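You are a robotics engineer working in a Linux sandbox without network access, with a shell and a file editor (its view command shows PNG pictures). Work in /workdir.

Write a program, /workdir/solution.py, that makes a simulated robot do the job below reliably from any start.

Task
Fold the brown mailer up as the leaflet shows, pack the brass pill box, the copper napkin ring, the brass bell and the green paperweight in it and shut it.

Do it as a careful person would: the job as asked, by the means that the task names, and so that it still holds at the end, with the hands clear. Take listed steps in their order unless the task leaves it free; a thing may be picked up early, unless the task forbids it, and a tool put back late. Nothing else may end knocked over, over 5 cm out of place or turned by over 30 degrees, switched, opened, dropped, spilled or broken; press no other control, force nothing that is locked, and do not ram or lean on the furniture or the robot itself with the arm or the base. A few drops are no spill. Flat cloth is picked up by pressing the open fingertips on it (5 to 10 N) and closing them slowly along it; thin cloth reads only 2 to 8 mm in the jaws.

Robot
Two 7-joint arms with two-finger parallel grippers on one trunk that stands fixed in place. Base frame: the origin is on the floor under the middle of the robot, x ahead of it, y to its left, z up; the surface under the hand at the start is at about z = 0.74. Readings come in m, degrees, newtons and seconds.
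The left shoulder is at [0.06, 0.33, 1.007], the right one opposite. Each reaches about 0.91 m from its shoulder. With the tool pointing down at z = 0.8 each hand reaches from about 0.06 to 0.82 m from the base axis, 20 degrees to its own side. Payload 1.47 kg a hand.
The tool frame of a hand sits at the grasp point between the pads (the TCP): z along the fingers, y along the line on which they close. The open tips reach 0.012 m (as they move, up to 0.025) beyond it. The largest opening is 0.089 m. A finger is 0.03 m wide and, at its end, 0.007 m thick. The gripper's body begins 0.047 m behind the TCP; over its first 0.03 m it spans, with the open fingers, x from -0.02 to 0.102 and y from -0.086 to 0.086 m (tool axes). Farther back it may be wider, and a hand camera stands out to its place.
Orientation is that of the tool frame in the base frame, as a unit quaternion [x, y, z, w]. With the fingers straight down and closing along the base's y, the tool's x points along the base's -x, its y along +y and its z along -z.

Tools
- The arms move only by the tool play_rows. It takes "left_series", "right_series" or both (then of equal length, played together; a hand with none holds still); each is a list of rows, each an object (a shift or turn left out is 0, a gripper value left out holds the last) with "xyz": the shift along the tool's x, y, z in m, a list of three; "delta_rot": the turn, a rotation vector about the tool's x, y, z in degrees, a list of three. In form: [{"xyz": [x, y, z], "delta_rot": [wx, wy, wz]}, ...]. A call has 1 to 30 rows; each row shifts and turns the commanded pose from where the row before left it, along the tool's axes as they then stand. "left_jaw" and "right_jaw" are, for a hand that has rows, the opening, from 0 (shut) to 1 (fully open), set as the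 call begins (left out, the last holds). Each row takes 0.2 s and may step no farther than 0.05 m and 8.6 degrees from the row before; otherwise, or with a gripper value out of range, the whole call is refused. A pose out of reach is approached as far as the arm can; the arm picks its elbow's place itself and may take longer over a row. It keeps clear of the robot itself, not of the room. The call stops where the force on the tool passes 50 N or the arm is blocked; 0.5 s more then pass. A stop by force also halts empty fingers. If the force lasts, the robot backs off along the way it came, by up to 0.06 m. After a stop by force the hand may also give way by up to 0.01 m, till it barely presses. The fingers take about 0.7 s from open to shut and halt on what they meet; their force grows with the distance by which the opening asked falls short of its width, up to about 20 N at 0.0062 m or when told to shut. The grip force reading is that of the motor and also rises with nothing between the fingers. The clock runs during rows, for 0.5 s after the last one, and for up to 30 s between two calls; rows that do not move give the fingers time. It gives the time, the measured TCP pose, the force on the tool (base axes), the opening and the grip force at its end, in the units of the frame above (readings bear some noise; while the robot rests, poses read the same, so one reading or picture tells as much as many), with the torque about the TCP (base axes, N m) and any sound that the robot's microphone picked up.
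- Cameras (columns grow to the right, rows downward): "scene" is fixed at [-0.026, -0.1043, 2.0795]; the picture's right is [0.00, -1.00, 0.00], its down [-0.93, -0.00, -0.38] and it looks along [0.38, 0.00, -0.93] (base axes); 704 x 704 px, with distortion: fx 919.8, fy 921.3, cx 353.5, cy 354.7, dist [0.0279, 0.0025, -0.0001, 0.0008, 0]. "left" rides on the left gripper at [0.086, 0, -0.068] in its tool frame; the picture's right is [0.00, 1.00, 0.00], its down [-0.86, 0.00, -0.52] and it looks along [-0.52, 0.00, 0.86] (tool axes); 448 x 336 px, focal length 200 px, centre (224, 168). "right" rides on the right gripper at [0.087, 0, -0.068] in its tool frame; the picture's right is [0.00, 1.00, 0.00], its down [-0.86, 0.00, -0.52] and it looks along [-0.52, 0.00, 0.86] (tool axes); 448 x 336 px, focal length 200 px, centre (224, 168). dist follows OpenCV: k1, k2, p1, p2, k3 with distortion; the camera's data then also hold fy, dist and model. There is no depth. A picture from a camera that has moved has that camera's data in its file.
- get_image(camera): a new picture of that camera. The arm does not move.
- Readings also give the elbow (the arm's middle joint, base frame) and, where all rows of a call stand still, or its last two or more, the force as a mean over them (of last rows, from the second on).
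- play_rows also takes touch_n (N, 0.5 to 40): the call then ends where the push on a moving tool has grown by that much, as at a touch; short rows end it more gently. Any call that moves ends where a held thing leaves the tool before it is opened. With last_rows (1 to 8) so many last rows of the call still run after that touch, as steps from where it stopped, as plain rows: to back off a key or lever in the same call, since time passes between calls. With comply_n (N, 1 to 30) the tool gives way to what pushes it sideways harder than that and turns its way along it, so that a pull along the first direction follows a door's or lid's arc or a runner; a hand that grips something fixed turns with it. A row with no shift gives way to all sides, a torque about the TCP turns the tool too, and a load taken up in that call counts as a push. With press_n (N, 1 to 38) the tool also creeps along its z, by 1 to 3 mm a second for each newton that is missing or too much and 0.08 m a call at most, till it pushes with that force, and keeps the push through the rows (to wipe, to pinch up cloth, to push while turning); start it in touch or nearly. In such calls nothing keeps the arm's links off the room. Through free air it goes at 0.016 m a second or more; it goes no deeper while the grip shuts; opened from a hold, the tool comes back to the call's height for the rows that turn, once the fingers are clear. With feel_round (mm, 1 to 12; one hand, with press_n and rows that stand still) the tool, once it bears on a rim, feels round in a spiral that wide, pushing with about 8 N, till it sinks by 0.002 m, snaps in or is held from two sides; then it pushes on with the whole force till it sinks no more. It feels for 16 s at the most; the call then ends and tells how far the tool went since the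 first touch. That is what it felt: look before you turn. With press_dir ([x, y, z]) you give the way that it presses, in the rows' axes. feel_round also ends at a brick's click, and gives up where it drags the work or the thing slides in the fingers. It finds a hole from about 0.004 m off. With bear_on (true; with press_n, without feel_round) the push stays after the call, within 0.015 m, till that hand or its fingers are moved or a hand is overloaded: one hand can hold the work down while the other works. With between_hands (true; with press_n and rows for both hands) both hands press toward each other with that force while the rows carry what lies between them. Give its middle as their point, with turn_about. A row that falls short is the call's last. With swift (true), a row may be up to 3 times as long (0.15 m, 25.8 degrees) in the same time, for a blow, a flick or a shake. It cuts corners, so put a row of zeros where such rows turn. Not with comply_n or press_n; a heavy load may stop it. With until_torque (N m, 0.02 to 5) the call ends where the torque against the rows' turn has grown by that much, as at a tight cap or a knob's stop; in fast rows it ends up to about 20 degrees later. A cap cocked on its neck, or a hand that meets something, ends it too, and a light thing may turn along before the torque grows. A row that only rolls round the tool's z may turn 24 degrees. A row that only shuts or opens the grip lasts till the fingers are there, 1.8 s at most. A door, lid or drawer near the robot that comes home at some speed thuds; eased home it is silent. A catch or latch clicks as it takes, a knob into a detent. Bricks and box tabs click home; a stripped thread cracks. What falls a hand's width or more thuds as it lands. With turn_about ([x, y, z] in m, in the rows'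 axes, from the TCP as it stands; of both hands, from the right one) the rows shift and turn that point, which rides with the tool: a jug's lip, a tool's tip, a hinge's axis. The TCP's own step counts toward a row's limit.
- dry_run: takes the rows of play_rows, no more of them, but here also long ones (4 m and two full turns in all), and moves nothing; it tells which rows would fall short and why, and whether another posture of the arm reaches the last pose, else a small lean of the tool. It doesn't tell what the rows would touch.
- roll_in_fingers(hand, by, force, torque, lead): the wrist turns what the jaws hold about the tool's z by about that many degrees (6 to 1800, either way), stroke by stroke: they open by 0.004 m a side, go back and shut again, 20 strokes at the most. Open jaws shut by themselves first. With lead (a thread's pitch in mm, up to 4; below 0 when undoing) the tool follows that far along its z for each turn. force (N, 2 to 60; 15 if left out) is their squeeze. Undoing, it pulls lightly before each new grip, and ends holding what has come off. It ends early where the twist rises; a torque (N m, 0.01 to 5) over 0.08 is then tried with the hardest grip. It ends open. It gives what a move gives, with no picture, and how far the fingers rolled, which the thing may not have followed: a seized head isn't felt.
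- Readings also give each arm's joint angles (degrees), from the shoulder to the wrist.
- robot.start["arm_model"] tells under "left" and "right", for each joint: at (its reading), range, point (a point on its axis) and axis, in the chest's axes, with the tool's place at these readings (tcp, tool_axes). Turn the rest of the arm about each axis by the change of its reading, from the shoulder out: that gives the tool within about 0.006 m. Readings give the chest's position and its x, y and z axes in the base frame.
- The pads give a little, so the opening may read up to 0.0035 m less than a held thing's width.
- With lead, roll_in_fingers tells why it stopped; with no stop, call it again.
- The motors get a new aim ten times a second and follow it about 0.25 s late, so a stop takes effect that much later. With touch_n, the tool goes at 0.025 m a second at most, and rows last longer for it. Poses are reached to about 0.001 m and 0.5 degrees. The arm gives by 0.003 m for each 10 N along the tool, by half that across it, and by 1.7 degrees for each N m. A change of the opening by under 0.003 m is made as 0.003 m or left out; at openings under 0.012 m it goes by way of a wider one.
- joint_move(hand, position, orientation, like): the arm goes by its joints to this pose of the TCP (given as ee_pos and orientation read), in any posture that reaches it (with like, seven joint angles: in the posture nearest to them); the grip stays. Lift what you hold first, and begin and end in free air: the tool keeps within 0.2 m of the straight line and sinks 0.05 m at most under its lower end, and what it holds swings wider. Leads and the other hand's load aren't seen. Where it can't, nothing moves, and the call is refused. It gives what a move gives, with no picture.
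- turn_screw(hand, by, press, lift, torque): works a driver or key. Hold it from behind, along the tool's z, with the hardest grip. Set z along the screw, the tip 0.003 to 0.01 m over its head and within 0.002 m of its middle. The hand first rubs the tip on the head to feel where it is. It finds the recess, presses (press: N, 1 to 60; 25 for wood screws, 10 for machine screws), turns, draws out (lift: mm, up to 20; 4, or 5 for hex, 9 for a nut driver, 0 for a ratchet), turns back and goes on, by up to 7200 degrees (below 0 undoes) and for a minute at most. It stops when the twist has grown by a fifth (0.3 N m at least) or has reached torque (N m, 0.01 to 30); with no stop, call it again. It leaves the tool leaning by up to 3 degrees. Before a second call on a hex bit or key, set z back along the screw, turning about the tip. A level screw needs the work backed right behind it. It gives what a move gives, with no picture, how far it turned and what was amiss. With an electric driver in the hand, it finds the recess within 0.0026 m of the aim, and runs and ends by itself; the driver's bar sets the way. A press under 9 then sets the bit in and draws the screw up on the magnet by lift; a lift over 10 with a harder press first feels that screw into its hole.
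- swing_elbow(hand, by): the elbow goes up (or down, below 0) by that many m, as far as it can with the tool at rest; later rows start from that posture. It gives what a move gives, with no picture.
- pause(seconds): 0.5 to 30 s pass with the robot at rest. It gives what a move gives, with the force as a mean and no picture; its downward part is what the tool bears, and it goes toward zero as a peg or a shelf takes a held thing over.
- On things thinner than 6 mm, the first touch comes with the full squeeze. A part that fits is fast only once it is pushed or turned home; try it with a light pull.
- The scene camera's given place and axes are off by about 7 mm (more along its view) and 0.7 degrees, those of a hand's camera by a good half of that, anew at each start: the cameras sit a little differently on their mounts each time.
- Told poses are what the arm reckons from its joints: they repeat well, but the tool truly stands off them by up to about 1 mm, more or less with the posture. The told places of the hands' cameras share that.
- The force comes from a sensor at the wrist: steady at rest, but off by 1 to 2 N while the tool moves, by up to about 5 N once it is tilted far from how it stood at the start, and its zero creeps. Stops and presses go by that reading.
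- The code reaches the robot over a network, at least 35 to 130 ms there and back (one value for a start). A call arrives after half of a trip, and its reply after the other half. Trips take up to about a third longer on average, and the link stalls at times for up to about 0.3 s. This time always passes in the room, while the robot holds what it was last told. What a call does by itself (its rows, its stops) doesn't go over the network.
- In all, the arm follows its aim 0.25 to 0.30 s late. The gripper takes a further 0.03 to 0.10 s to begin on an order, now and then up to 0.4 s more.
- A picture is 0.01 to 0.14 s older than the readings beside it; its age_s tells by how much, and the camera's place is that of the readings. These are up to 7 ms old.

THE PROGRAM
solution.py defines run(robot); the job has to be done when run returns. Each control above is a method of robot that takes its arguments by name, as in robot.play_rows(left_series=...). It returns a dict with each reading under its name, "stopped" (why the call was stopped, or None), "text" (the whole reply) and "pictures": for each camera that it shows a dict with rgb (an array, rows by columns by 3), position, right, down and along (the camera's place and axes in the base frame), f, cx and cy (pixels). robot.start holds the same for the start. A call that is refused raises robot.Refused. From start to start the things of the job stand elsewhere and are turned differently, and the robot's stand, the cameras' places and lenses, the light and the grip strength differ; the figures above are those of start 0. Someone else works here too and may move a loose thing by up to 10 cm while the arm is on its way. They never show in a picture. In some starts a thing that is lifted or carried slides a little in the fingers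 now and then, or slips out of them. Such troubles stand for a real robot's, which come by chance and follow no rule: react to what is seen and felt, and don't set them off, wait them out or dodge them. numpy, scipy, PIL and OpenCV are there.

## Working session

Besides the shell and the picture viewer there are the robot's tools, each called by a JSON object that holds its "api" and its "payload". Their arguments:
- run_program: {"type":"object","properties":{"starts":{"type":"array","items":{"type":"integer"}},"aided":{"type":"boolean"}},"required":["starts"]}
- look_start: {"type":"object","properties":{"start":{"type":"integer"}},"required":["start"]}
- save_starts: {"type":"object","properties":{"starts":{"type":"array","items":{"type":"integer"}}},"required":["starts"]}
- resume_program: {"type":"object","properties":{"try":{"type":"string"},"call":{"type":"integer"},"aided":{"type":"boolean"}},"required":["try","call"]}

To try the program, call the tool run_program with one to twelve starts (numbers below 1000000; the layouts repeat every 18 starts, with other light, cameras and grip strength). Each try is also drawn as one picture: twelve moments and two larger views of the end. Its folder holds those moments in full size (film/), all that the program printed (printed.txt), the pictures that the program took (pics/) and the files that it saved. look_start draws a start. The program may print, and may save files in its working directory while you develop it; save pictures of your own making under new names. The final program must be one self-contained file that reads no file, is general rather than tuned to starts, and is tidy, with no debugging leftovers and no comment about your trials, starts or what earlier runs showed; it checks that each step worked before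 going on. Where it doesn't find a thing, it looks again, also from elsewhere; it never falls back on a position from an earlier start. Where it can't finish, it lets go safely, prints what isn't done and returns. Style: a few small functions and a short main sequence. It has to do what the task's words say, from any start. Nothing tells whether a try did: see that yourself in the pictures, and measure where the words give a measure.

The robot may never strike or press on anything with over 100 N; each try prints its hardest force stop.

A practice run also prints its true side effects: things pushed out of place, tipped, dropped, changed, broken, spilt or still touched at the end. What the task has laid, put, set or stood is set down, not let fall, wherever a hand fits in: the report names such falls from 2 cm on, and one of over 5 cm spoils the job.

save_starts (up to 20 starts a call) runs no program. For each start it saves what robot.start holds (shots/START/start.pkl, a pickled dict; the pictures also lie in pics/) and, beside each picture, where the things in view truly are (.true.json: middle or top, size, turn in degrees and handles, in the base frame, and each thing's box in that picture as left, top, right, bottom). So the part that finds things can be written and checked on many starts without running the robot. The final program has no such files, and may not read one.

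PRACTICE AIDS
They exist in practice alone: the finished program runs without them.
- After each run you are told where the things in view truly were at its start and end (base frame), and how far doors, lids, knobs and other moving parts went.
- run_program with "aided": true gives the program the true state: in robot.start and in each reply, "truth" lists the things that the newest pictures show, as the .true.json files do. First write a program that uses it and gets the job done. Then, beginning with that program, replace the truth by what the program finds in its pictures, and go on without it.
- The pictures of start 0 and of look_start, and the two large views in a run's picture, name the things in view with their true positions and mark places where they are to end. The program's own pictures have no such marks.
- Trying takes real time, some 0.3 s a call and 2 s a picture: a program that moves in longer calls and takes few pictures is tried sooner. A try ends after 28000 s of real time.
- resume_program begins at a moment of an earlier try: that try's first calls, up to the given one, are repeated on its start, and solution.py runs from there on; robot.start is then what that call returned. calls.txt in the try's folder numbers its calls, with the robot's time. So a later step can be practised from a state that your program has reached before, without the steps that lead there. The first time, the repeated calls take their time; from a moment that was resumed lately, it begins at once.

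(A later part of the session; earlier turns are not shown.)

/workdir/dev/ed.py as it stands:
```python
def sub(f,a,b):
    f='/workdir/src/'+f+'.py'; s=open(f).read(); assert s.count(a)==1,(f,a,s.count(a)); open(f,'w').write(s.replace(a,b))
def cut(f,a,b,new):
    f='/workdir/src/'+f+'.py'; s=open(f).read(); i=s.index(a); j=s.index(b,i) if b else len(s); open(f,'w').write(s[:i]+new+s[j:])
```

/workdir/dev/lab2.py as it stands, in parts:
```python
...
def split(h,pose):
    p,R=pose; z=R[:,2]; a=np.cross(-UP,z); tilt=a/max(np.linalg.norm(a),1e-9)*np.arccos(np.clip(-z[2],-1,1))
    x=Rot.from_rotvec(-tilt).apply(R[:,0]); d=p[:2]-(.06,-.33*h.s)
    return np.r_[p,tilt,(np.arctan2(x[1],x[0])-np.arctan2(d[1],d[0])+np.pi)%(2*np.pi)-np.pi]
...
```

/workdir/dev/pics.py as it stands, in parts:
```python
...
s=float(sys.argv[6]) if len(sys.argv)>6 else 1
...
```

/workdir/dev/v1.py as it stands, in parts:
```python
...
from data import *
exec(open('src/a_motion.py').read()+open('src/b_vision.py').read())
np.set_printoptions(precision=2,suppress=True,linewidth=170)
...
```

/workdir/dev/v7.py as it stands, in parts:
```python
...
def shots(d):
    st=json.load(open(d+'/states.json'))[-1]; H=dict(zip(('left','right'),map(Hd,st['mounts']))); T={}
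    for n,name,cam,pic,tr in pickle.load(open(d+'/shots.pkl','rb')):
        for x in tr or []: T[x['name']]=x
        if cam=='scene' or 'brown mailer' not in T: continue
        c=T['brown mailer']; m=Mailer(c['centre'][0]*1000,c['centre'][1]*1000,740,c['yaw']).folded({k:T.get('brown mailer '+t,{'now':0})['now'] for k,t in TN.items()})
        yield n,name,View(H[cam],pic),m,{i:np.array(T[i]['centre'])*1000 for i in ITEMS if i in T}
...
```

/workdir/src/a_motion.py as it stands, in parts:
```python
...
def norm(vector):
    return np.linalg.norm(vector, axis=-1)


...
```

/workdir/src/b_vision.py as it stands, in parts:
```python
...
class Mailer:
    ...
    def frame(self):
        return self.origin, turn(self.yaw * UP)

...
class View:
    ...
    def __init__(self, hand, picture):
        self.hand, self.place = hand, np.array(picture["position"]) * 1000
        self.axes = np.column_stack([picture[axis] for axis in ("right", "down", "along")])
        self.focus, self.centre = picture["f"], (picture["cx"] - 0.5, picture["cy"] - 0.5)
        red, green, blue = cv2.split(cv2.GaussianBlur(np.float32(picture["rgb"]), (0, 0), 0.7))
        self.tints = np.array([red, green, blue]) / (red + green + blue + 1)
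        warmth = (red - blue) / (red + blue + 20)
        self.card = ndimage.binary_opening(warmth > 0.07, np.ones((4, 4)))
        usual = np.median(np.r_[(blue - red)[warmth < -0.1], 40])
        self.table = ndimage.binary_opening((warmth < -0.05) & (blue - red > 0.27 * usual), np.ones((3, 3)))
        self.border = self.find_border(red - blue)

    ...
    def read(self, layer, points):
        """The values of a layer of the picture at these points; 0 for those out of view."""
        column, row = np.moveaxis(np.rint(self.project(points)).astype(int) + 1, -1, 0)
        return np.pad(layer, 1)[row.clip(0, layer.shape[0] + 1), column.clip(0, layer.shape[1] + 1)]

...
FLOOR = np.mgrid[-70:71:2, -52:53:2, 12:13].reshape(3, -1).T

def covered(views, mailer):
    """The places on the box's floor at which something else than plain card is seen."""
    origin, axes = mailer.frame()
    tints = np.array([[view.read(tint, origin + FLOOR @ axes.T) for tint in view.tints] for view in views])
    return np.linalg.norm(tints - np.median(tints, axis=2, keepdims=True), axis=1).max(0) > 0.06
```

```bash
cd /workdir && cat src/d_fold.py src/e_pack.py
```

```text
# --------------------------------------------------------------------------------------- folding

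def pin(hand, u, v, force, axis=lean(20)):
    """Hold the card down on the table with the shut fingertips."""
    hand.move(*[hand.at(u, v, w, axis) for w in (90, 40, 22)], jaw=0)
    hand.move(hand.at(u, v, 0, axis), touch=8)
    hand.bear(*[force] * 5)


def unpin(hand):
    hand.move(raised(hand.measured(), 3), raised(hand.measured(), 90))


def on_wing(hand, lid, depth=31):
    """The grip on the bent wing, with the lid and the back wall raised together by an angle."""
    along, wing = np.array([0, cos(lid), sin(lid)]), max(0, 48 - 0.5 * lid)
    way = cos(wing) * OUT + sin(wing) * np.cross(OUT, along)
    return hand.at(*((82, 59, 1.5) + 129 * along + depth * way), way + along / 5, -along, CARD)


def on_front(hand, fold, depth=30, tilt=0, camera=OUT):
    """The grip on the front wall at a fold angle, with the floor tilted up about its back crease."""
    v = 59 - 118 * cos(tilt) - depth * cos(fold + tilt)
    w = 1.5 + 118 * sin(tilt) + depth * sin(fold + tilt)
    return hand.at(35, v, w, (0.35 * (camera is OUT), -cos(fold + tilt), sin(fold + tilt)), camera, CARD)


def grab_front(hand):
    hand.jump(on_front(hand, 87, 130))
    hand.move(on_front(hand, 87, 80), on_front(hand, 87), jaw=64, step=15)
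    hand.pinch("front wall")


def drop_front(hand):
    hand.move(on_front(hand, 87))
    hand.jaw(64)
    hand.move(on_front(hand, 87, 130))


def slide_to(cell, place):
    """Draw the mailer to a place by its front wall."""
    hand = cell.left if cell.mailer.origin[1] + place[1] > 0 else cell.right
    cell.other(hand).stand_by(90)
    grab_front(hand)
    cell.mailer = Mailer(*place, -90).folded(cell.mailer.folds)
    hand.move(on_front(hand, 87), step=10)
    drop_front(hand)
    cell.locate(cell.mailer)


def bring_back(cell):
    """Move the mailer to the working place if it is not there."""
    if cell.mailer.folds["front"] < 30:
        square_up(cell)
    elif norm(cell.mailer.origin - cell.bench) > 35 or abs(wrap(cell.mailer.yaw + 90)) > 8:
        slide_to(cell, cell.bench)


def pry_wing(cell):
    """Bend the left wing up by its edge, to have something to lift the lid by."""
    def edge(reach, angle=0, height=0):
        return cell.left.at(82 + reach * cos(angle), 188, reach * sin(angle) + height, lean(4), BACK, 70, OUT)

    cell.left.jump(edge(56, height=100))
    pin(cell.right, 40, 186, 28)
    cell.left.move(edge(56, height=25), edge(56, height=8), edge(55, height=-1.5), edge(48.5, height=-1.5), jaw=70)
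    cell.left.move(edge(42.5, height=-1.5), step=4)
    cell.left.move(*[edge(np.interp(angle, (0, 16, 34, 60), (42.5, 41.5, 42.5, 46.5)), angle) for angle in range(6, 67, 4)])
    cell.left.move(edge(57, 66), edge(68, height=70), step=20)
    unpin(cell.right)


def raise_walls(cell):
    """Crease the back wall by swinging the lid over, then the front wall, which that tips off the table."""
    left, right = cell.hands
    on_wall = partial(on_front, right, camera=IN)
    rest = cell.mailer.folds["back"] + cell.mailer.folds["lid"] / 2
    left.jump(on_wing(left, rest, 130))
    left.move(on_wing(left, rest, 70), on_wing(left, rest, 36), jaw=54)
    left.move(on_wing(left, rest), jaw=0)
    left.pinch("wing")
    right.jump(right.at(80, -45, 120, lean(55, -20)))
    pin(right, 79, -48, 28, lean(55, -20))
    left.move(*[on_wing(left, lid) for lid in range(8, 137, 8) if lid > rest])
    cell.peek()
    left.move(*[on_wing(left, lid) for lid in range(128, 63, -8)])
    unpin(right)
    right.jump(on_wall(0, 130, 54))
    left.move(*[on_wing(left, lid) for lid in range(58, 0, -8)])
    cell.peek()
    right.move(on_wall(0, 30, 54), jaw=WIDEST, step=15)
    right.pinch("front wall")
    left.jaw(24)
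    left.move(on_wing(left, 0, 130))
    right.move(*[on_wall(88 - 1.6 * tilt, 30, tilt) for tilt in range(50, -1, -5)])
    right.move(*[on_wall(fold) for fold in (*range(96, 137, 8), *range(128, 79, -8))])
    cell.bench = np.array([max(cell.bench[0], 500), 0, cell.bench[2]])
    cell.mailer = Mailer(*cell.bench, -90).folded(cell.mailer.folds)
    right.move(on_wall(80), step=15)
    right.jaw(40)
    right.move(on_wall(80, 130))


def fold_ears(hand):
    """Sweep the two ears of the hand's side in over the floor."""
    finger = partial(hand.at, axis=lean(42), camera=FRONT)
    hand.jump(finger(190, -105, 110))
    pin(hand.cell.other(hand), 30, 0, 20, lean(15))
    sweep = (128, 105, 10), (125, 55, 14), (112, 30, 26), (95, 25, 30), (70, 27, 30), (58, 30, 30), (54, 39, 26), (47, 45, 20)
    for end in (-1, 1):
        hand.move(finger(165, 105 * end, 40), jaw=0)
        hand.move(*[finger(u, v * end, w) for u, v, w in sweep], step=15)
        hand.move(finger(100, 10 * end, 35), finger(165, 0, 40), step=20)
    hand.move(finger(190, -40, 120))
    unpin(hand.cell.other(hand))


def raise_side(hand):
    """Tip the mailer back to get a finger under the side flap, then crease the side wall."""
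    holder = hand.cell.other(hand)

    def pad(u, w, out=33):
        return hand.at(u, min(0, w / 2 - 28), w, lean(out), FRONT, 50, OUT)

    def arc(*stations):
        return [pad(93 + reach * cos(angle), reach * sin(angle), out) for angle, reach, out in stations]

    hand.jump(pad(250, 100))
    grab_front(holder)
    holder.move(*[raised(on_front(holder, 87), height) for height in (10, 20, 27)])
    hand.move(pad(245, 40), pad(235, 7), pad(203, 7), jaw=50, step=20)
    hand.cell.move({holder: [raised(on_front(holder, 87), -3.5)], hand: [pad(200, 10)]}, step=8)
    hand.move(*arc((15, 102, 33), (30, 95, 33), (50, 88, 30), (70, 80, 20), (90, 78, 8)), step=12)
    hand.move(*arc((70, 85, 20), (50, 95, 30), (35, 110, 35), (30, 135, 35)), pad(225, 110))
    drop_front(holder)


def clamp_ears(hand):
    """Draw the front and back walls upright by stroking their ears together from above."""
    hand.move(*[hand.at(94, 13, w, lean(2, -2), OUT, 88) for w in (110, 80)], jaw=88)
    for opening, w in (88, 63), (76, 59), (64, 55), (52, 51), (42, 48), (30, 44), (30, 39):
        part = (88 - opening) / 58
        u, v = 94 - 5 * part, np.interp(opening, (30, 64, 88), (1, 3, 13))
        hand.move(hand.at(u, v, w, lean(2, -2 - 7 * part), OUT, opening), jaw=opening, step=6)


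def press_tabs(hand):
    """Squeeze the double wall so that its tabs meet their slots, and lean on it with the palm until they click."""
    cell, astride = hand.cell, hand.at(90, 25, 25, lean(0, -30), FRONT, 10)
    for _ in range(3):
        hand.move(*[astride] * 4, jaw=7.3)
        hand.shift(-9 * UP, step=3)
        for force in 15, 25, 33, 38, 42, 45, 47:
            hand.bear(force)
            if "click" in cell.heard:
                hand.move(*[raised(hand.measured(), 2)] * 4, jaw=24)
                hand.move(raised(astride, -11), step=4)
                hand.bear(20, 25, 25)
                return
    raise Trouble("the tabs do not click")


def lock_side(hand):
    """Stand the side wall up, roll its inner wall over the ears and press the tabs home."""
    holder = hand.cell.other(hand)
    upright = hand.cell.mailer.folds["front"] > 78

    def inner_pad(u, w, out=20):
        return hand.at(u, 0, w, lean(out, np.interp(out, (10, 20), (-10, 0))), FRONT, 40, IN)

    hand.jump(inner_pad(225, 110, 25))
    hand.cell.heard = ""
    if upright:
        grab_front(holder)
        holder.shift(-3.5 * UP)
    else:
        clamp_ears(holder)
    if hand.cell.mailer.folds[hand.name + " inner"] > 20:
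        stations = [(93 + reach * cos(angle) - 37 * sin(angle), reach * sin(angle) + 37 * cos(angle), 90 - angle)
                    for angle, reach in ((38, 120), (38, 45), (55, 43), (72, 42), (90, 40))]
    else:
        stations = [(215, 40, 25), *[(99 + 100 * cos(angle), 100 * sin(angle)) for angle in range(30, 91, 10)],
                    (85, 96, 15), (70, 85, 10), (62, 68, 5), (60, 55, 0), (58, 40, 0)]
    hand.move(inner_pad(*stations[0]), jaw=40)
    hand.cell.peek()
    if hand.move(*[inner_pad(*station) for station in stations[1:]], step=10, touch=18):
        raise Trouble("the side wall catches on something")
    if not upright:
        holder.shift(13 * UP)
    hand.cell.peek()
    for v, w, opening, back in (10, 28, 36, -15), (25, 25, 28, -30), (25, 25, 18, -30):
        hand.move(hand.at(96, v, w, lean(0, back), FRONT, opening, OUT), jaw=opening, step=6)
    press_tabs(hand)
    hand.move(*[hand.at(*place, lean(0, -15), FRONT) for place in ((90, 10, 50), (90, 0, 85), (130, -50, 105))])
    hand.move(hand.at(170, -50, 130))
    if upright:
        drop_front(holder)
    else:
        holder.move(raised(holder.aim, 15), holder.at(90, -10, 90), holder.at(150, -40, 120))


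def flatten_wing(hand):
    """Push the bent wing back, out of the side wall's way."""
    holder, finger = hand.cell.other(hand), partial(hand.at, axis=lean(20))
    hand.jump(finger(170, -10, 150))
    grab_front(holder)
    hand.move(finger(150, -10, 125), finger(116, 0, 125), jaw=0, step=10)
    hand.move(finger(116, 90, 125), finger(116, 20, 125), finger(200, 0, 135), step=15)
    drop_front(holder)


# -------------------------------------------------------------------------- packing and shutting

def carry_in(cell, ware):
    """Carry a ware over the side wall and set it down on a free part of the floor."""
    hand = cell.left if ware[1] > cell.mailer.origin[1] else cell.right
    u, v = min([(u, v) for u in (31, -31, 40, -40, 0) for v in (27.5, -20)],
               key=lambda place: max(0.15, cell.taken[norm((FLOOR * hand.mirror)[:, :2] - place) < 22].mean()))
    if norm(ware - cell.mailer.origin) < 220:
        slide_to(cell, cell.bench + (0, ware[1] + 230 * hand.side, 0))
    grip_height = pick(hand, ware)

    def carried(u, v, w):
        return hand.at(u, v, w + grip_height, lean(0, -13), FRONT, hand.opening())

    hand.move(*hand.swing(carried(200, -30, 35)))
    hand.move(carried(140, -20, 72), carried(u, v / 2 - 5, 72), carried(u, v, 45))
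    put(hand, carried(u, v, CARD))
    hand.move(carried(u, v / 2 - 5, 72), carried(150, -40, 130))


def pack_one(cell):
    """Pack the next ware and see that it is in the box; if it is lost, move the box, which may hide it."""
    if len(cell.wares) + cell.packed == WARES:
        bring_back(cell)
        cell.wares.sort(key=lambda ware: (norm(ware - cell.bench) > 280, ware[0]))
        carry_in(cell, cell.wares.pop(0))
    cell.locate(cell.mailer)
    taken = covered(cell.views, cell.mailer)
    if taken.mean() < cell.taken.mean() + 0.04:
        slide_to(cell, cell.bench + (0, -90 if cell.mailer.origin[1] > 0 else 90, 0))
        raise Trouble("the ware is not in the box")
    cell.packed, cell.taken = cell.packed + 1, taken


def fold_wing(hand):
    """Sweep the wing forward, then squeeze it flat on the lid so that it stays folded in."""
    holder = hand.cell.other(hand)
    on_flap = partial(holder.at, axis=lean(60), camera=UP, opening=CARD)

    def hook(fold, opening=50, away=0):
        u, v = 81.5 + 38 * cos(fold) + 2 * sin(fold), 61 - 38 * sin(fold) + 2 * cos(fold) + 6 * (fold < 90)
        return hand.at(u + away, v, 140, lean(60), UP, opening, FRONT, corner=15)

    holder.jump(on_flap(130, 61, 240))
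    hand.jump(hook(-15, away=60))
    holder.move(on_flap(48, 61, 198), jaw=70, step=15)
    holder.pinch("tuck flap")
    hand.move(hand.aim, *[hook(fold) for fold in range(-15, 116, 10)], jaw=50, step=15)
    for fold in 130, 145, 160, 175, 150, 125:
        opening = 38 * sin(fold) + 4.5
        hand.move(hook(fold, opening), jaw=opening)
    hand.move(hook(100, opening), hook(100, opening, 90), step=15)
    holder.jaw(30)
    holder.move(on_flap(130, 61, 240))


def on_tuck(lid, fold, depth):
    """A point on the middle line of the tuck flap, with the lid open by an angle, and the way the flap points."""
    way = np.array([0, -cos(lid - fold), sin(lid - fold)])
    return (0, 59 - 114.6 * cos(lid), 59.5 + 114.6 * sin(lid)) + depth * way, way


def hold_wall(hand):
    """Hold the mailer down by the outer edge of a side wall, clear of the lid."""
    fingers = partial(hand.at, axis=lean(25), opening=60)
    hand.jump(fingers(190, 0, 170))
    hand.move(fingers(125, 0, 100), fingers(102, 0, 66), fingers(102, 0, 60), fingers(102, 0, 55), jaw=60)
    hand.bear(14, 18)


def crease_tuck(hand):
    """Take the tuck flap by its end and bend it forward."""
    def grip(fold, away=0):
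        point, way = on_tuck(89, fold, 24)
        axis = cos(25) * OUT + sin(25) * way
        return hand.at(*(point + 48 * OUT + away * axis), axis, -way, CARD)

    rest = hand.cell.mailer.folds["tuck"]
    hand.jump(grip(rest, 110))
    hold_wall(hand.cell.other(hand))
    hand.move(grip(rest, 70), grip(rest), jaw=40, step=20)
    hand.pinch("tuck flap")
    hand.move(*[grip(fold) for fold in (*np.linspace(rest, 96, 13), *range(88, 47, -8))])
    hand.jaw(20)
    hand.move(grip(48, 110))
    unpin(hand.cell.other(hand))


def shut_lid(hand):
    """Bring the lid down between the fingers, steer the tuck flap behind the front wall and press it home."""
    def astride(lid, fold, tilt, opening, depth):
        point, way = on_tuck(lid, fold, depth)
        point += 1.5 * np.cross(way, OUT) + 0.3 * np.clip(lid - fold + 10, 0, 20) * BACK
        return hand.at(*point, lean(0, -tilt), OUT, opening, FRONT)

    hand.jump(hand.at(150, 20, 260, lean(20)))
    hold_wall(hand.cell.other(hand))
    hand.move(raised(astride(89, 45, 0, 50, 38), 35), jaw=50)
    hand.move(*[astride(lid, fold, 0, 50, 38) for lid, fold in ((89, 45), (83, 55), (77, 66), (75, 80), (73, 95), (70, 110))], step=6)
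    hand.cell.peek()
    for lid in 60, 50, 40, 30, 22:
        tilt = 30 - lid / 2
        opening = 33 / sin(lid + tilt)
        hand.move(astride(lid, 118, tilt, opening, 35), jaw=opening, step=12)
    hand.cell.peek()
    hand.move(astride(15, 112, 20, 52, 32), jaw=52, step=6)
    rear_pad = partial(hand.at, opening=72, pad=BACK)
    hand.move(rear_pad(0, 0, 76), jaw=72)
    hand.cell.peek()
    hand.move(rear_pad(0, -3, 70), rear_pad(0, -3, 62), step=3)
    hand.bear(9, 9)
    hand.cell.peek()
    hand.move(rear_pad(0, -3, 70), rear_pad(0, -3, 130), step=10)
    unpin(hand.cell.other(hand))
```

```bash
cd /workdir && cat dev/debug.py dev/v9.py dev/ed.py dev/L dev/T dev/x2.py; dev/L 094_start18 19 | tail -40
```

```text
# ======== DEBUG
import pickle, json, sys, traceback
np.set_printoptions(precision=1,suppress=True,linewidth=200)
_T={}; _N=[0]; _LOG=open('log.txt','w'); _SHOTS=[]
TN={'front':'front wall','back':'back wall','lid':'lid','tuck':'tuck flap'}
for _s in('left','right'):
    for a,b in (('front ear','front ear'),('back ear','back ear'),('wing','lid wing'),('wall','outer wall'),('top','wall top'),('inner','inner wall')): TN[f'{_s} {a}']=f'{_s} {b}'
AB=lambda n:''.join(x[0] for x in TN[n].split())
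def log(*a): print(*a,file=_LOG,flush=True)
_call=Arms.call
def call(s,control,**a):
    _N[0]+=1
    st=[f for f in traceback.extract_stack() if f.name not in('call','play','move','both','jaw','shift','jump','<lambda>','pinch','bear','look','<listcomp>')][-1]
    try: r=_call(s,control,**a)
    except Trouble as e: log(_N[0],st.name,'REFUSED',e); raise
    for x in r.get('truth') or []:
        o=_T.get(x['name'])
        if o and not any(h.loaded for h in s.hands) and st.name not in('put','square_up','raise_walls') and (x['name']=='brown mailer' or 'mailer' not in x['name']) and norm(np.subtract(x['centre'],o['centre']))>.02:
            log('  MOVED',x['name'],np.array(o['centre'])*1000,'->',np.array(x['centre'])*1000,'tilt',x.get('tilt'),'t',o['clock'],s.reply['clock'])
        _T[x['name']]=dict(x,clock=s.reply['clock'])
    if control=='get_image':
        _SHOTS.append((_N[0],st.name,a['camera'],r['pictures'][a['camera']],r.get('truth'))); return r
    o,R=s.mailer.frame(); out=[]
    for h in s.hands:
        if h.name+'_series' in a or a.get('hand')==h.name or norm(h.force())>6:
            m=h.measured(); tip=(R.T@(m.p+m.R[:,2]*tip_length(h.opening())-o))*h.mirror
            out.append('%s %s F%s op%.1f/%.0f J%s'%(h.name[0].upper(),tip,(R.T@h.force())*h.mirror,h.opening(),s.reply[h.name+'_grip_force'],np.round(s.reply[h.name+'_joint angles'][2:]).astype(int)))
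    log(' ',_N[0],st.name,'jm' if control=='joint_move' else '',re.sub(r' +',' ',' | '.join(out)).replace('[ ','['),(r['stopped'] or '')[:75],r.get('heard') or '','REACH' if 'out of reach' in r['text'] else '')
    return r
Arms.call=call
def true_pose(t):
    return np.array(t['brown mailer']['centre'][:2])*1000,t['brown mailer']['yaw']
def report(s,est=True):
    m=s.mailer; fresh={n:_T['brown mailer '+t]['now'] for n,t in TN.items() if s.reply['clock']-_T.get('brown mailer '+t,{'clock':-99})['clock']<1.5}
    e=''
    if 'brown mailer' in _T: c,y=true_pose(_T); e='err %s %.1f tilt %s'%((m.frame()[1][:2,:2].T@(m.origin[:2]-c)),wrap(m.yaw-y),_T['brown mailer']['tilt'])
    for side in('left','right'):
        a=[fresh.get(f'{side} {n}',0) for n in('wall','top','inner')]; q=np.cumsum(a)
        if q[2]>250 and not est and not 88<a[1]<92: e+=' %s tab u %.2f w %.2f'%(a,93.2+cos(q)@[58,7,59],1.5+sin(q)@[58,7,59])
    if est: e+=' q%d/%d'%(support(m,s.views),support(m,s.views,12))+(' cov%.3f'%covered(s.views,m).mean() if m.folds['left inner'] and not m.folds['left wing'] else '')
    log('  SEE' if est else '  PEEK',m.origin,'%.1f'%m.yaw,e,' '.join('%s=%s%s'%(AB(n),'%.0f/'%m.folds[n] if est else '','%.0f'%fresh[n] if n in fresh else '') for n in TN if (est and m.folds[n]) or abs(fresh.get(n,0))>1.5))
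def peek(s):
    if _T and PEEK:
        for c in('left','right','scene'): s.call('get_image',camera=c)
        report(s,False)
Cell.peek=peek
_locate=Cell.locate
def locate(s,*a,**k):
    try: return _locate(s,*a,**k)
    finally:
        if s.views: report(s)
Cell.locate=locate
_let_go=let_go
def let_go(c):
    log('  TROUBLE',sys.exc_info()[1]); c.peek(); _let_go(c)
def state(c,i):
    return dict(i=i,call=_N[0],mailer=c.mailer.numbers().tolist(),mounts=[h.mount.tolist() for h in c.hands],model=c.reply['arm_model'],wares=[w.tolist() for w in c.wares],packed=c.packed,taken=np.flatnonzero(c.taken).tolist(),bench=None if c.bench is None else c.bench.tolist())
def run(robot):
    c=Cell(robot); first=0; states=[]
    for x in robot.start.get('truth') or []: _T[x['name']]=dict(x,clock=-50)
    if RESUME:
        first=RESUME['i']; _N[0]=RESUME['call']; c.mailer=Mailer(*RESUME['mailer']); c.wares=[np.array(w) for w in RESUME['wares']]; c.bench=np.array(RESUME['bench'])
        c.clearance=np.full(GRID.shape[:2],100.); c.packed=RESUME.get('packed',4-len(c.wares)); c.taken[RESUME.get('taken',[])]=True
        c.reply.setdefault('arm_model',RESUME['model'])
        for h,m in zip(c.hands,RESUME['mounts']): h.mount=np.array(m)
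    try:
        for i,(name,step,arg,folds) in list(enumerate(plan(c)))[first:LAST+1]:
            log('==',i,name,'call',_N[0],'t',c.reply['clock']); states.append(state(c,i))
            if 'attempt' in globals():
                attempt(c,step,arg,folds); continue
            step(arg)
            if folds is not None: c.locate(c.mailer,c.mailer.folded(folds))
        states.append(state(c,i+1)); print('ok up to',i,'t',c.reply['clock'])
    except Trouble as e: print('TROUBLE in',i,name,':',str(e)[:150]); log('TROUBLE',e); c.peek()
    finally:
        json.dump(states,open('states.json','w')); pickle.dump(_SHOTS,open('shots.pkl','wb'))
if WATCH:
    _call2=Arms.call
    def call2(s,control,**a):
        r=_call2(s,control,**a)
        if control!='get_image' and WATCH[0]<s.reply['clock']<WATCH[1]:
            for c in('left','right','scene'): _call2(s,'get_image',camera=c)
        return r
    Arms.call=call2
import sys; sys.path.insert(0,'dev')
from v7 import *
out=pickle.load(open('/tmp/packviews.pkl','rb'))
def cov(V,P,m,dark):
    o,R=m.frame(); res=0
    for v,p in zip(V,P):
        col=np.array([v.read(l,o+FLOOR@R.T) for l in cv2.split(cv2.GaussianBlur(np.float32(p['rgb']),(0,0),.7))]).T+1
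        light=col.sum(1); tint=col/light[:,None]
        res=res|(norm(tint-np.median(tint,0))>.06)|(light<dark*np.percentile(light,60))
    return res
for k,(mounts,L) in out.items():
    if k=='088_start2': continue
    s=k
    for dark in(.5,.6,.68):
        by={}
        for n,a,b,T in L:
            c=T['brown mailer']; m=Mailer(c['centre'][0]*1000,c['centre'][1]*1000,740,c['yaw'])
            N=sum(norm(np.array(T[i]['centre'][:2])-c['centre'][:2])<.08 for i in ITEMS)
            by.setdefault(N,[]).append(100*cov([View(Hd(x),p) for x,p in zip(mounts,(a,b))],(a,b),m,dark).mean())
        s+=' | '+' '.join('%.0f-%.0f'%(min(x),max(x)) for N,x in sorted(by.items()))
    print(s)
def sub(f,a,b):
    f='/workdir/src/'+f+'.py'; s=open(f).read(); assert s.count(a)==1,(f,a,s.count(a)); open(f,'w').write(s.replace(a,b))
def cut(f,a,b,new):
    f='/workdir/src/'+f+'.py'; s=open(f).read(); i=s.index(a); j=s.index(b,i) if b else len(s); open(f,'w').write(s[:i]+new+s[j:])
#!/bin/bash
# usage: L run [from-step]
d=$(ls -d /workdir/runs/$1* | head -1)
sed -n "/^== ${2:-}/,\$p" $d/log.txt | grep -v "look_from" | cut -c1-200
#!/bin/bash
# terse: troubles and last sight
for d in /workdir/runs/$1*; do echo "##### $(basename $d)"; awk '/^==/{s=$2} /TROUBLE|thud|REACH|REFUSED|passed|blocked|MOVED/{if($0!~/MOVED brown mailer/|| s!=10) print s":"$0}' $d/log.txt | sed 's/J\[[^]]*\]//g' | cut -c1-170; echo "drags $(( $(grep -c ' square_up ' $d/log.txt)/3 ))"; grep SEE $d/log.txt | tail -1 | sed 's/ [lr][fb]e=[^ ]*//g' | cut -c1-220; done

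_hm=Hand.move
def hm(s,*poses,**o):
    if traceback.extract_stack()[-2].name=='carry_in' and len(poses)==3 and DROPS:
        u=DROPS.pop(0)
        if u:
            u1=(s.cell.mailer.frame()[1].T@(poses[1].p-s.cell.mailer.origin))[0]*s.side
            t=(140-u)/(140-u1); _hm(s,poses[0],Pose(poses[0].p+t*(poses[1].p-poses[0].p),poses[0].R)); s.loaded=False; s.jaw(s.opening()+6)
            raise Trouble('a ware slipped (test)')
    return _hm(s,*poses,**o)
Hand.move=hm
== 19 shut the lid call 748 t 1093.7
  749 shut_lid jm L [153.8 20.5 271.2] F[0.2 -0. 0.6] op88.7/0 J[-20 109 22 68 92]   
  750 hold_wall jm R [193.6 0.3 178.2] F[-0.4 0.6 0.6] op88.7/0 J[-24 128 31 54 80]   
  751 hold_wall  R [101.9 0.5 56.1] F[-0.2 0.4 2.8] op59.8/0 J[-15 128 49 38 72]   
  752 hold_wall  R [101.8 0.8 55.9] F[0.5 -1.6 8.6] op60.5/2 J[-15 128 49 38 72]   
  753 hold_wall  R [100.9 0.8 55.6] F[0.5 -1.5 13.6] op60.9/3 J[-14 128 50 38 71]   
  754 shut_lid  L [-0.1 60.6 236.2] F[0.1 -0. 0. ] op49.6/0 J[-13 76 6 78 118] | R [101.2 1. 55.6] F[0.6 -2.5 14. ] op61.2/4 J[-14 127 50 38 71]   
  755 shut_lid  L [0.5 12.7 145.9] F[1.7 -1.3 4.2] op50.3/1 J[-12 99 5 60 120] | R [101.2 1. 55.6] F[0.7 -2.1 14. ] op61.2/4 J[-14 127 50 38 71]   
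  756 shut_lid  L [-0.3 -0.4 132.6] F[0.5 -0.7 4.2] op38.8/2 J[-12 103 5 57 122] | R [101.2 1. 55.6] F[0.8 -2.1 14. ] op61.2/4 J[-14 127 50 38 71]   
  757 shut_lid  L [-0.9 -9.6 120.4] F[0.3 -0.6 5.1] op40.5/4 J[-13 111 1 48 126] | R [101.2 1. 55.6] F[0.6 -2.3 14.1] op61.2/4 J[-14 127 50 38 71]   
  758 shut_lid  L [-0.9 -17.1 106.4] F[0.9 -1.8 5.5] op44.9/3 J[-14 118 -4 39 131] | R [101.2 1. 55.6] F[0.5 -2. 14.1] op61.2/4 J[-14 127 50 38 71]   
  759 shut_lid  L [-1. -22.4 89.2] F[-1. -2.2 3. ] op47.3/1 J[-16 124 -11 31 138] | R [101.2 1.1 55.6] F[0.5 -2.1 14.1] op61.2/4 J[-14 127 50 38 71]   
  760 shut_lid  L [-0.8 -22.8 78.3] F[0.5 -0.8 3.7] op51.7/4 J[-18 127 -18 25 146] | R [101.2 1.1 55.6] F[0.7 -2.1 13.8] op61.2/3 J[-14 127 50 38 71]   
  761 shut_lid  L [-1. -25.8 69.2] F[0.6 -1.1 4.4] op52.0/4 J[-20 129 -21 22 149] | R [101.2 1.1 55.6] F[0.6 -1.9 14.1] op61.2/3 J[-14 127 50 38 71]   
  762 shut_lid  L [-0. -35.8 78.5] F[1.4 2.7 2.5] op73.4/2 J[-9 114 4 46 124] | R [101.2 1.1 55.6] F[0.8 -2.2 14.1] op61.2/4 J[-14 127 50 38 71]   
  763 shut_lid  L [-0.4 -39.8 63.8] F[0.2 0.2 2.7] op72.8/1 J[-9 115 5 44 124] | R [101.2 1.1 55.6] F[0.6 -1.9 13.7] op61.2/3 J[-14 127 50 38 71]   
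  764 shut_lid  L [-0.3 -39.8 61.9] F[0.6 -0.1 3.9] op72.8/1 J[-9 116 5 43 124] | R [101.2 1.1 55.6] F[0.7 -2.2 13.9] op61.2/3 J[-14 127 50 38 71]   
  765 shut_lid  L [-0.3 -39.3 60.1] F[1. -0.2 3.7] op72.8/1 J[-9 116 5 43 124] | R [101.2 1.1 55.6] F[0.5 -2.1 14. ] op61.2/3 J[-14 127 50 38 71]   
  766 shut_lid  L [0.2 -38.7 130.9] F[0.1 0.1 -0.2] op72.4/0 J[-9 112 3 53 125] | R [101.2 1.2 55.6] F[0.7 -2.1 13.8] op61.2/4 J[-14 127 50 38 71]   
  767 unpin  R [100.9 1.5 110.9] F[-0.3 0.8 0.4] op59.5/0 J[-16 127 41 43 80] stopped in row 3 (right hand): the held thing left the tool; the commanded   
  768 unpin  R [101.5 0.9 145. ] F[-0.5 0.5 1.2] op59.5/0 J[-17 126 37 46 84]   
  SEE [507.6   1.5 740. ] -91.3 err [ 0.5 -0.4] -0.3 tilt 0 q1681/1682 fw=90/89 bw=92/91 l=90/89 tf=90/90 lfe=90/90 lbe=90/90 llw=92/90 low=91/90 lwt=91/89 liw=90/90 rfe=90/90 rbe=90/90 rlw=92/89 row=
```

```bash
cd /workdir && PYTHONPATH=dev python3 - <<'E'
from ed import *
sub('b_vision','''        red, green, blue = cv2.split(cv2.GaussianBlur(np.float32(picture["rgb"]), (0, 0), 0.7))
        self.tints = np.array([red, green, blue]) / (red + green + blue + 1)
''','''        self.colours = red, _, blue = cv2.split(cv2.GaussianBlur(np.float32(picture["rgb"]), (0, 0), 0.7))
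''')
cut('b_vision','''    tints = np.array([[view.read(tint''',None,'''    colours = np.array([[view.read(layer, origin + FLOOR @ axes.T) + 1 for view in views for layer in [view.colours[c]]] for c in range(3)])
''')
cut('b_vision','def covered',None,'''def covered(view, mailer):
    """The places on the box's floor that are much darker than plain card or of another tint."""
    origin, axes = mailer.frame()
    colours = np.column_stack([view.read(layer, origin + FLOOR @ axes.T) + 1 for layer in view.colours])
    light = colours.sum(1)
    tints = colours / light[:, None]
    return (norm(tints - np.median(tints, 0)) > 0.06) | (light < 0.5 * np.percentile(light, 60))
''')
sub('e_pack','taken = covered(cell.views, cell.mailer)','taken = np.any([covered(view, cell.mailer) for view in cell.views], axis=0)')
E
sed -i "s/covered(s.views,m).mean()/np.any([covered(v,m) for v in s.views],0).mean()/" dev/debug.py
grep -h "shut_lid" runs/094_start{19,20,21,22,28,33,34,35}/log.txt | grep "op7[23]" | cut -c1-70 | head -60; dev/L 094_start18 18 | head -40 | cut -c1-220
```

```text
  513 shut_lid  L [1.4 -34.5 79.5] F[0.7 1.7 2.1] op73.2/2 J[-6 110 3 
  514 shut_lid  L [0.7 -39.2 64. ] F[0.8 -0.5 2.1] op72.8/1 J[-6 111 3
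  515 shut_lid  L [0.9 -39.4 62.1] F[0.7 -0.1 1.9] op72.8/2 J[-6 111 3
  516 shut_lid  L [0.7 -39.4 60.3] F[-0.6 -0.6 2.5] op72.8/1 J[-6 111 
  517 shut_lid  L [-0.8 -38.5 130.6] F[-0.4 -1.5 -1.2] op72.4/0 J[-6 1
  524 shut_lid  L [0.2 -34.5 79. ] F[1.5 2.3 2.7] op72.7/2 J[-7 112 3 
  525 shut_lid  L [0.3 -39.9 64.2] F[0.8 0.2 2.7] op72.0/1 J[-6 114 3 
  526 shut_lid  L [0.1 -39.4 62.5] F[0.5 0. 2.9] op72.0/1 J[-6 114 3 4
  527 shut_lid  L [0.1 -39.5 59.6] F[0.2 -0.8 2.3] op72.0/0 J[-6 114 4
  514 shut_lid  L [0.8 -32.7 77.5] F[0.5 1.6 1.7] op72.5/1 J[-3 113 -2
  515 shut_lid  L [0.1 -35.3 76.9] F[2.3 1. 3.6] op72.5/1 J[-2 110 1 4
  516 shut_lid  L [0.2 -38.3 63.3] F[1.8 1.8 4.1] op72.7/1 J[-2 112 1 
  517 shut_lid  L [0.2 -38.3 61.6] F[1.9 0.2 4.5] op72.5/1 J[-2 112 1 
  518 shut_lid  L [0.2 -37.8 60.3] F[0.9 0.1 4.4] op72.5/1 J[-2 112 1 
  519 shut_lid  L [-0. -39.2 129.6] F[0.6 0.1 0.7] op72.0/0 J[-2 108 1
  535 shut_lid  L [0.7 -35.1 78.7] F[0.9 2.5 2.7] op73.4/2 J[-7 110 4 
  536 shut_lid  L [0.3 -40. 63.4] F[1.1 0.5 2.8] op73.1/1 J[-7 111 4 4
  537 shut_lid  L [0.4 -40.1 61.8] F[1.4 0.2 4. ] op73.1/2 J[-7 112 4 
  538 shut_lid  L [0.4 -39.7 60.2] F[0.4 -0.3 3.6] op73.1/1 J[-7 112 4
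  539 shut_lid  L [0.5 -39.2 130.2] F[0.2 -0.5 0. ] op72.4/0 J[-8 108 
  623 shut_lid  L [0.5 -34.3 79.1] F[2.9 3.1 3.8] op73.1/3 J[-7 114 4 
  624 shut_lid  L [0.2 -38.9 64.2] F[1.2 1.6 3.2] op72.9/1 J[-7 115 4 
  625 shut_lid  L [0.1 -39.1 62.4] F[1.6 1.3 3.9] op72.9/2 J[-7 115 4 
  626 shut_lid  L [0.1 -38.8 60.9] F[0.9 0.2 4.4] op72.9/1 J[-7 115 4 
  627 shut_lid  L [-0.1 -39.7 130.9] F[0.6 0.1 0.5] op72.0/0 J[-8 112 
  565 shut_lid  L [-0.2 -34.8 79.6] F[0.8 2.8 3. ] op73.6/2 J[-8 111 4
  566 shut_lid  L [0.1 -38.9 65.2] F[0.8 1.1 3.5] op73.2/1 J[-8 112 4 
  567 shut_lid  L [-0.1 -39. 62.3] F[1.7 0.4 3.2] op72.8/2 J[-8 112 4 
  568 shut_lid  L [-0.2 -38.4 61.8] F[0.9 0.4 4.2] op73.2/1 J[-8 112 4
  569 shut_lid  L [-0.1 -39.5 130.5] F[0. -0.2 -0.4] op72.4/0 J[-9 109
  548 shut_lid  L [0.9 -35. 78.7] F[0.8 3.2 2.8] op72.9/2 J[-6 107 3 4
  549 shut_lid  L [0.3 -39.5 63.5] F[0.4 1. 3.3] op72.5/2 J[-6 108 4 4
  550 shut_lid  L [0.3 -39.2 62.1] F[0.2 0.2 4.2] op72.5/2 J[-6 108 4 
  551 shut_lid  L [0.3 -39.2 60.5] F[0.1 0.2 3.9] op72.5/1 J[-6 108 4 
  552 shut_lid  L [0.5 -39.3 131. ] F[-0.6 0.2 0.1] op72.0/0 J[-6 104 
  491 shut_lid  L [-0.3 -35.3 78.5] F[0.5 2.3 3.4] op72.9/2 J[-7 109 4
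  492 shut_lid  L [-0.3 -39. 64.1] F[0.5 0.8 3. ] op72.9/1 J[-7 110 4 
  493 shut_lid  L [-0.2 -39.4 62. ] F[0.5 1. 2.8] op72.9/2 J[-7 111 4 
  494 shut_lid  L [-0.4 -38.8 59.6] F[0.9 -0.3 3.3] op72.5/1 J[-7 110 
  495 shut_lid  L [-0.4 -39. 130.8] F[-0.2 0. -0.2] op72.2/0 J[-7 107 
== 18 crease the tuck flap call 684 t 1001.8
  685 crease_tuck jm L [158.6 55.7 249.8] F[-0.1 -1.1 1.4] op88.4/0 J[-12 112 68 82 53]   
  686 hold_wall jm R [193.6 0.5 178.4] F[-0.2 0.6 0.6] op88.4/0 J[-13 128 31 54 79]   
  687 hold_wall  R [102.1 0.5 56.3] F[0.6 0.2 3.1] op59.8/1 J[-5 129 45 36 74]   
  688 hold_wall  R [101.5 0.9 56. ] F[0.7 -2.6 8. ] op60.5/2 J[-5 129 46 36 73]   
  689 hold_wall  R [101.3 0.8 55.9] F[0.3 -2.3 14.2] op61.2/4 J[-4 128 46 36 73]   
  690 crease_tuck  L [48.4 56.9 197.9] F[-0. -0.9 1.5] op40.1/0 J[-6 114 76 70 50] | R [101.2 0.8 56. ] F[0.4 -2.3 14.5] op61.2/3 J[-4 128 46 36 73]   
  691 crease_tuck  L [48. 56.5 197.7] F[-0.1 -0.7 1.3] op3.1/21 J[-6 114 77 70 50] | R [101.2 0.8 56. ] F[0.4 -2.1 14.3] op61.2/4 J[-4 128 46 36 73]   
  692 crease_tuck  L [49.4 38. 190.1] F[1.6 -1.1 1.8] op3.1/20 J[-2 134 104 60 -14] | R [100.8 2. 55.5] F[0. -0.5 13.3] op61.2/4 J[-4 129 46 35 72]   
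  693 crease_tuck  L [48. 38.4 189.9] F[-0.3 -1.3 2.1] op20.1/0 J[-2 134 104 60 -14] | R [100.7 2.1 55.5] F[-0.6 -0. 11.8] op60.9/3 J[-4 129 46 35 72]   
  694 crease_tuck  L [148.2 3.5 220. ] F[-0.7 -1. 1.8] op20.1/0 J[-10 141 89 69 -9] | R [100.8 2. 55.5] F[-0.3 -0.3 12. ] op60.9/3 J[-4 129 46 35 72]   
  695 unpin  R [100.5 2.1 102.8] F[-0.3 0.4 0.5] op59.5/0 J[-6 128 40 40 79] stopped in row 3 (right hand): the held thing left the tool; the commanded   
  696 unpin  R [101.4 2.2 145.4] F[-0.2 0.4 0.6] op59.5/0 J[-7 127 35 46 84]   
  SEE [506.3   1.1 740. ] -91.3 err [0.9 0.3] -0.3 tilt 0 q1825/2013 fw=89/89 bw=91/ tf=23/44 lfe=90/90 lbe=90/90 llw=95/90 low=90/90 lwt=90/89 liw=90/90 rfe=90/90 rbe=90/ rlw=90/87 row=90/90 rwt=90/8
  727 crease_tuck jm L [159.3 26.3 243.1] F[-0.1 -1.1 1.9] op88.7/0 J[-16 127 76 74 25]   
  728 hold_wall jm R [193.6 -0.2 178.2] F[-0.2 0.7 0.6] op88.7/0 J[-13 128 30 54 80]   
  729 hold_wall  R [101.3 0.5 56.3] F[-0.4 0.8 3.6] op59.8/0 J[-5 128 46 36 74]   
  730 hold_wall  R [101.2 0.9 56.1] F[0.5 -1.7 8.3] op60.5/2 J[-5 128 46 36 74]   
  731 hold_wall  R [101.1 1. 56. ] F[0.3 -2.2 13.5] op61.2/4 J[-5 128 46 36 74]   
  732 crease_tuck  L [47.8 47.1 195.6] F[0.2 -1.3 1.7] op40.1/0 J[-4 124 87 62 22] | R [101.3 1. 56. ] F[-0.1 -1.8 13.6] op60.9/2 J[-5 128 46 36 73]   
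  733 crease_tuck  L [47.8 48.5 198.9] F[-0.5 -1. 5.3] op2.7/21 J[-4 124 87 62 22] | R [101.3 1. 56. ] F[0. -1.8 13.7] op60.9/3 J[-5 128 46 36 73]   
  734 crease_tuck  L [48.7 39.3 191.5] F[1.1 -1.1 4.9] op3.1/21 J[-2 133 103 60 -14] | R [101. 1.6 55.9] F[-0.7 -0.8 12.6] op60.9/2 J[-5 128 46 36 73]   
  735 crease_tuck  L [47.7 39.6 189.9] F[-0.1 -1.3 1.9] op20.1/0 J[-2 133 103 60 -14] | R [101. 1.6 55.9] F[-0.6 -0.8 12.8] op60.9/3 J[-5 128 46 36 73]   
  736 crease_tuck  L [146.8 5.1 220.5] F[-0.2 -1.1 2. ] op20.1/0 J[-10 140 88 70 -10] | R [100.9 1.9 55.9] F[-0.5 -1.3 13.3] op60.9/3 J[-5 128 46 36 73]   
  737 unpin  R [101. 0.8 109.8] F[-0.3 0.4 0.4] op59.5/0 J[-7 128 39 42 81] stopped in row 3 (right hand): the held thing left the tool; the commanded   
  738 unpin  R [101.4 2.1 145.6] F[-0.3 0.6 0.6] op59.5/0 J[-7 126 35 46 85]   
  SEE [507.4   1.7 740. ] -91.4 err [ 0.3 -0.6] -0.4 tilt 0 q1858/2022 fw=89/89 bw=90/ tf=44/46 lfe=90/90 lbe=90/90 llw=94/90 low=90/90 lwt=90/89 liw=90/90 rfe=90/90 rbe=90/ rlw=93/87 row=90/90 rwt=90
== 19 shut the lid call 748 t 1093.7
  749 shut_lid jm L [153.8 20.5 271.2] F[0.2 -0. 0.6] op88.7/0 J[-20 109 22 68 92]   
  750 hold_wall jm R [193.6 0.3 178.2] F[-0.4 0.6 0.6] op88.7/0 J[-24 128 31 54 80]   
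  751 hold_wall  R [101.9 0.5 56.1] F[-0.2 0.4 2.8] op59.8/0 J[-15 128 49 38 72]   
  752 hold_wall  R [101.8 0.8 55.9] F[0.5 -1.6 8.6] op60.5/2 J[-15 128 49 38 72]   
  753 hold_wall  R [100.9 0.8 55.6] F[0.5 -1.5 13.6] op60.9/3 J[-14 128 50 38 71]   
  754 shut_lid  L [-0.1 60.6 236.2] F[0.1 -0. 0. ] op49.6/0 J[-13 76 6 78 118] | R [101.2 1. 55.6] F[0.6 -2.5 14. ] op61.2/4 J[-14 127 50 38 71]   
  755 shut_lid  L [0.5 12.7 145.9] F[1.7 -1.3 4.2] op50.3/1 J[-12 99 5 60 120] | R [101.2 1. 55.6] F[0.7 -2.1 14. ] op61.2/4 J[-14 127 50 38 71]   
  756 shut_lid  L [-0.3 -0.4 132.6] F[0.5 -0.7 4.2] op38.8/2 J[-12 103 5 57 122] | R [101.2 1. 55.6] F[0.8 -2.1 14. ] op61.2/4 J[-14 127 50 38 71]   
  757 shut_lid  L [-0.9 -9.6 120.4] F[0.3 -0.6 5.1] op40.5/4 J[-13 111 1 48 126] | R [101.2 1. 55.6] F[0.6 -2.3 14.1] op61.2/4 J[-14 127 50 38 71]   
  758 shut_lid  L [-0.9 -17.1 106.4] F[0.9 -1.8 5.5] op44.9/3 J[-14 118 -4 39 131] | R [101.2 1. 55.6] F[0.5 -2. 14.1] op61.2/4 J[-14 127 50 38 71]   
  759 shut_lid  L [-1. -22.4 89.2] F[-1. -2.2 3. ] op47.3/1 J[-16 124 -11 31 138] | R [101.2 1.1 55.6] F[0.5 -2.1 14.1] op61.2/4 J[-14 127 50 38 71]   
  760 shut_lid  L [-0.8 -22.8 78.3] F[0.5 -0.8 3.7] op51.7/4 J[-18 127 -18 25 146] | R [101.2 1.1 55.6] F[0.7 -2.1 13.8] op61.2/3 J[-14 127 50 38 71]   
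```

```bash
cd /workdir && cat dev/pics.py dev/v7.py; python3 - <<'E'
import pickle,numpy as np
from PIL import Image
S=pickle.load(open('/workdir/runs/094_start18/shots.pkl','rb'))
L=[s for s in S if 695<=s[0]<=708]
print([(s[0],s[1],s[2]) for s in L])
im=[np.array(s[3]['rgb'],np.uint8) for s in L[:4]]
Image.fromarray(np.vstack([np.hstack(im[:2]),np.hstack(im[2:4])])).save('/tmp/m.png')
E
```

```text
import pickle,numpy as np,sys,glob
from PIL import Image,ImageDraw
# pics.py run cam lo hi [cols] [scale]
d=sorted(glob.glob('/workdir/runs/'+sys.argv[1]+'*'))[-1]
S=pickle.load(open(d+'/shots.pkl','rb')); ims=[]
for n,name,cam,pic,tr in S:
    if cam in sys.argv[2] and int(sys.argv[3])<=n<=int(sys.argv[4]):
        im=Image.fromarray(np.uint8(pic['rgb'])); ImageDraw.Draw(im).text((5,5),f'{n} {name} {cam}',fill=(255,255,0)); ims.append(im)
c=int(sys.argv[5]) if len(sys.argv)>5 else 4; w,h=max(i.width for i in ims),max(i.height for i in ims)
M=Image.new('RGB',(w*min(c,len(ims)),h*((len(ims)+c-1)//c)))
for i,im in enumerate(ims): M.paste(im,(i%c*w,i//c*h))
s=float(sys.argv[6]) if len(sys.argv)>6 else 1
M.resize((int(M.width*s),int(M.height*s))).save('/tmp/m.png')
import glob,json,pickle,sys
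src=''.join(open(f).read() for f in sorted(glob.glob('/workdir/src/*.py'))); exec(src)
np.set_printoptions(precision=0,suppress=True,linewidth=200)
class Hd:
    def __init__(s,m): s.mount=np.array(m)
ITEMS=['brass pill box','copper napkin ring','brass bell','green paperweight']
TN={'front':'front wall','back':'back wall','lid':'lid','tuck':'tuck flap'}
for _s in('left','right'):
    for a,b in (('front ear','front ear'),('back ear','back ear'),('wing','lid wing'),('wall','outer wall'),('top','wall top'),('inner','inner wall')): TN[f'{_s} {a}']=f'{_s} {b}'
def shots(d):
    st=json.load(open(d+'/states.json'))[-1]; H=dict(zip(('left','right'),map(Hd,st['mounts']))); T={}
    for n,name,cam,pic,tr in pickle.load(open(d+'/shots.pkl','rb')):
        for x in tr or []: T[x['name']]=x
        if cam=='scene' or 'brown mailer' not in T: continue
        c=T['brown mailer']; m=Mailer(c['centre'][0]*1000,c['centre'][1]*1000,740,c['yaw']).folded({k:T.get('brown mailer '+t,{'now':0})['now'] for k,t in TN.items()})
        yield n,name,View(H[cam],pic),m,{i:np.array(T[i]['centre'])*1000 for i in ITEMS if i in T}
def wi(view,mailer,w,a,s):
    gaps = ndimage.label(bare(view, mailer, 11))[0]
    solid = (gaps == 0) | (np.bincount(gaps.ravel())[gaps] < 300)
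    _, blobs, sizes, _ = cv2.connectedComponentsWithStats(opened(solid, w))
    return [GRID[blobs == blob].mean(0) + mailer.origin[2] * UP for blob, size in enumerate(sizes) if size[4] > a and max(size[2:4]) < s]
if __name__=='__main__':
  P=[(26,220,40),(22,200,40),(22,200,48),(18,180,40)]; tp=[0]*4; fp=[[] for p in P]
  for d in ['runs/093_start12']+sorted(glob.glob('runs/088*')):
    for n,name,v,m,T in shots(d):
        if name=='peek' or len(T)<4 or (d<'runs/09' and n>30 and name=='look_from'): continue
        for k,p in enumerate(P):
            W=wi(v,m,*p)
            if d>'runs/09' and n in(624,634): print(n,p,[w-T[ITEMS[1]] for w in W])
            for w in W:
                if min(norm((w-t)[:2]) for t in T.values())<30: tp[k]+=1
                else: fp[k].append((d[-4:],n,w[:2].round().tolist()))
  for k,p in enumerate(P): print(p,tp[k],len(fp[k]),fp[k][:14])
[(700, 'look_from', 'left'), (701, 'look_from', 'right'), (705, 'look_from', 'left'), (706, 'look_from', 'right')]
```

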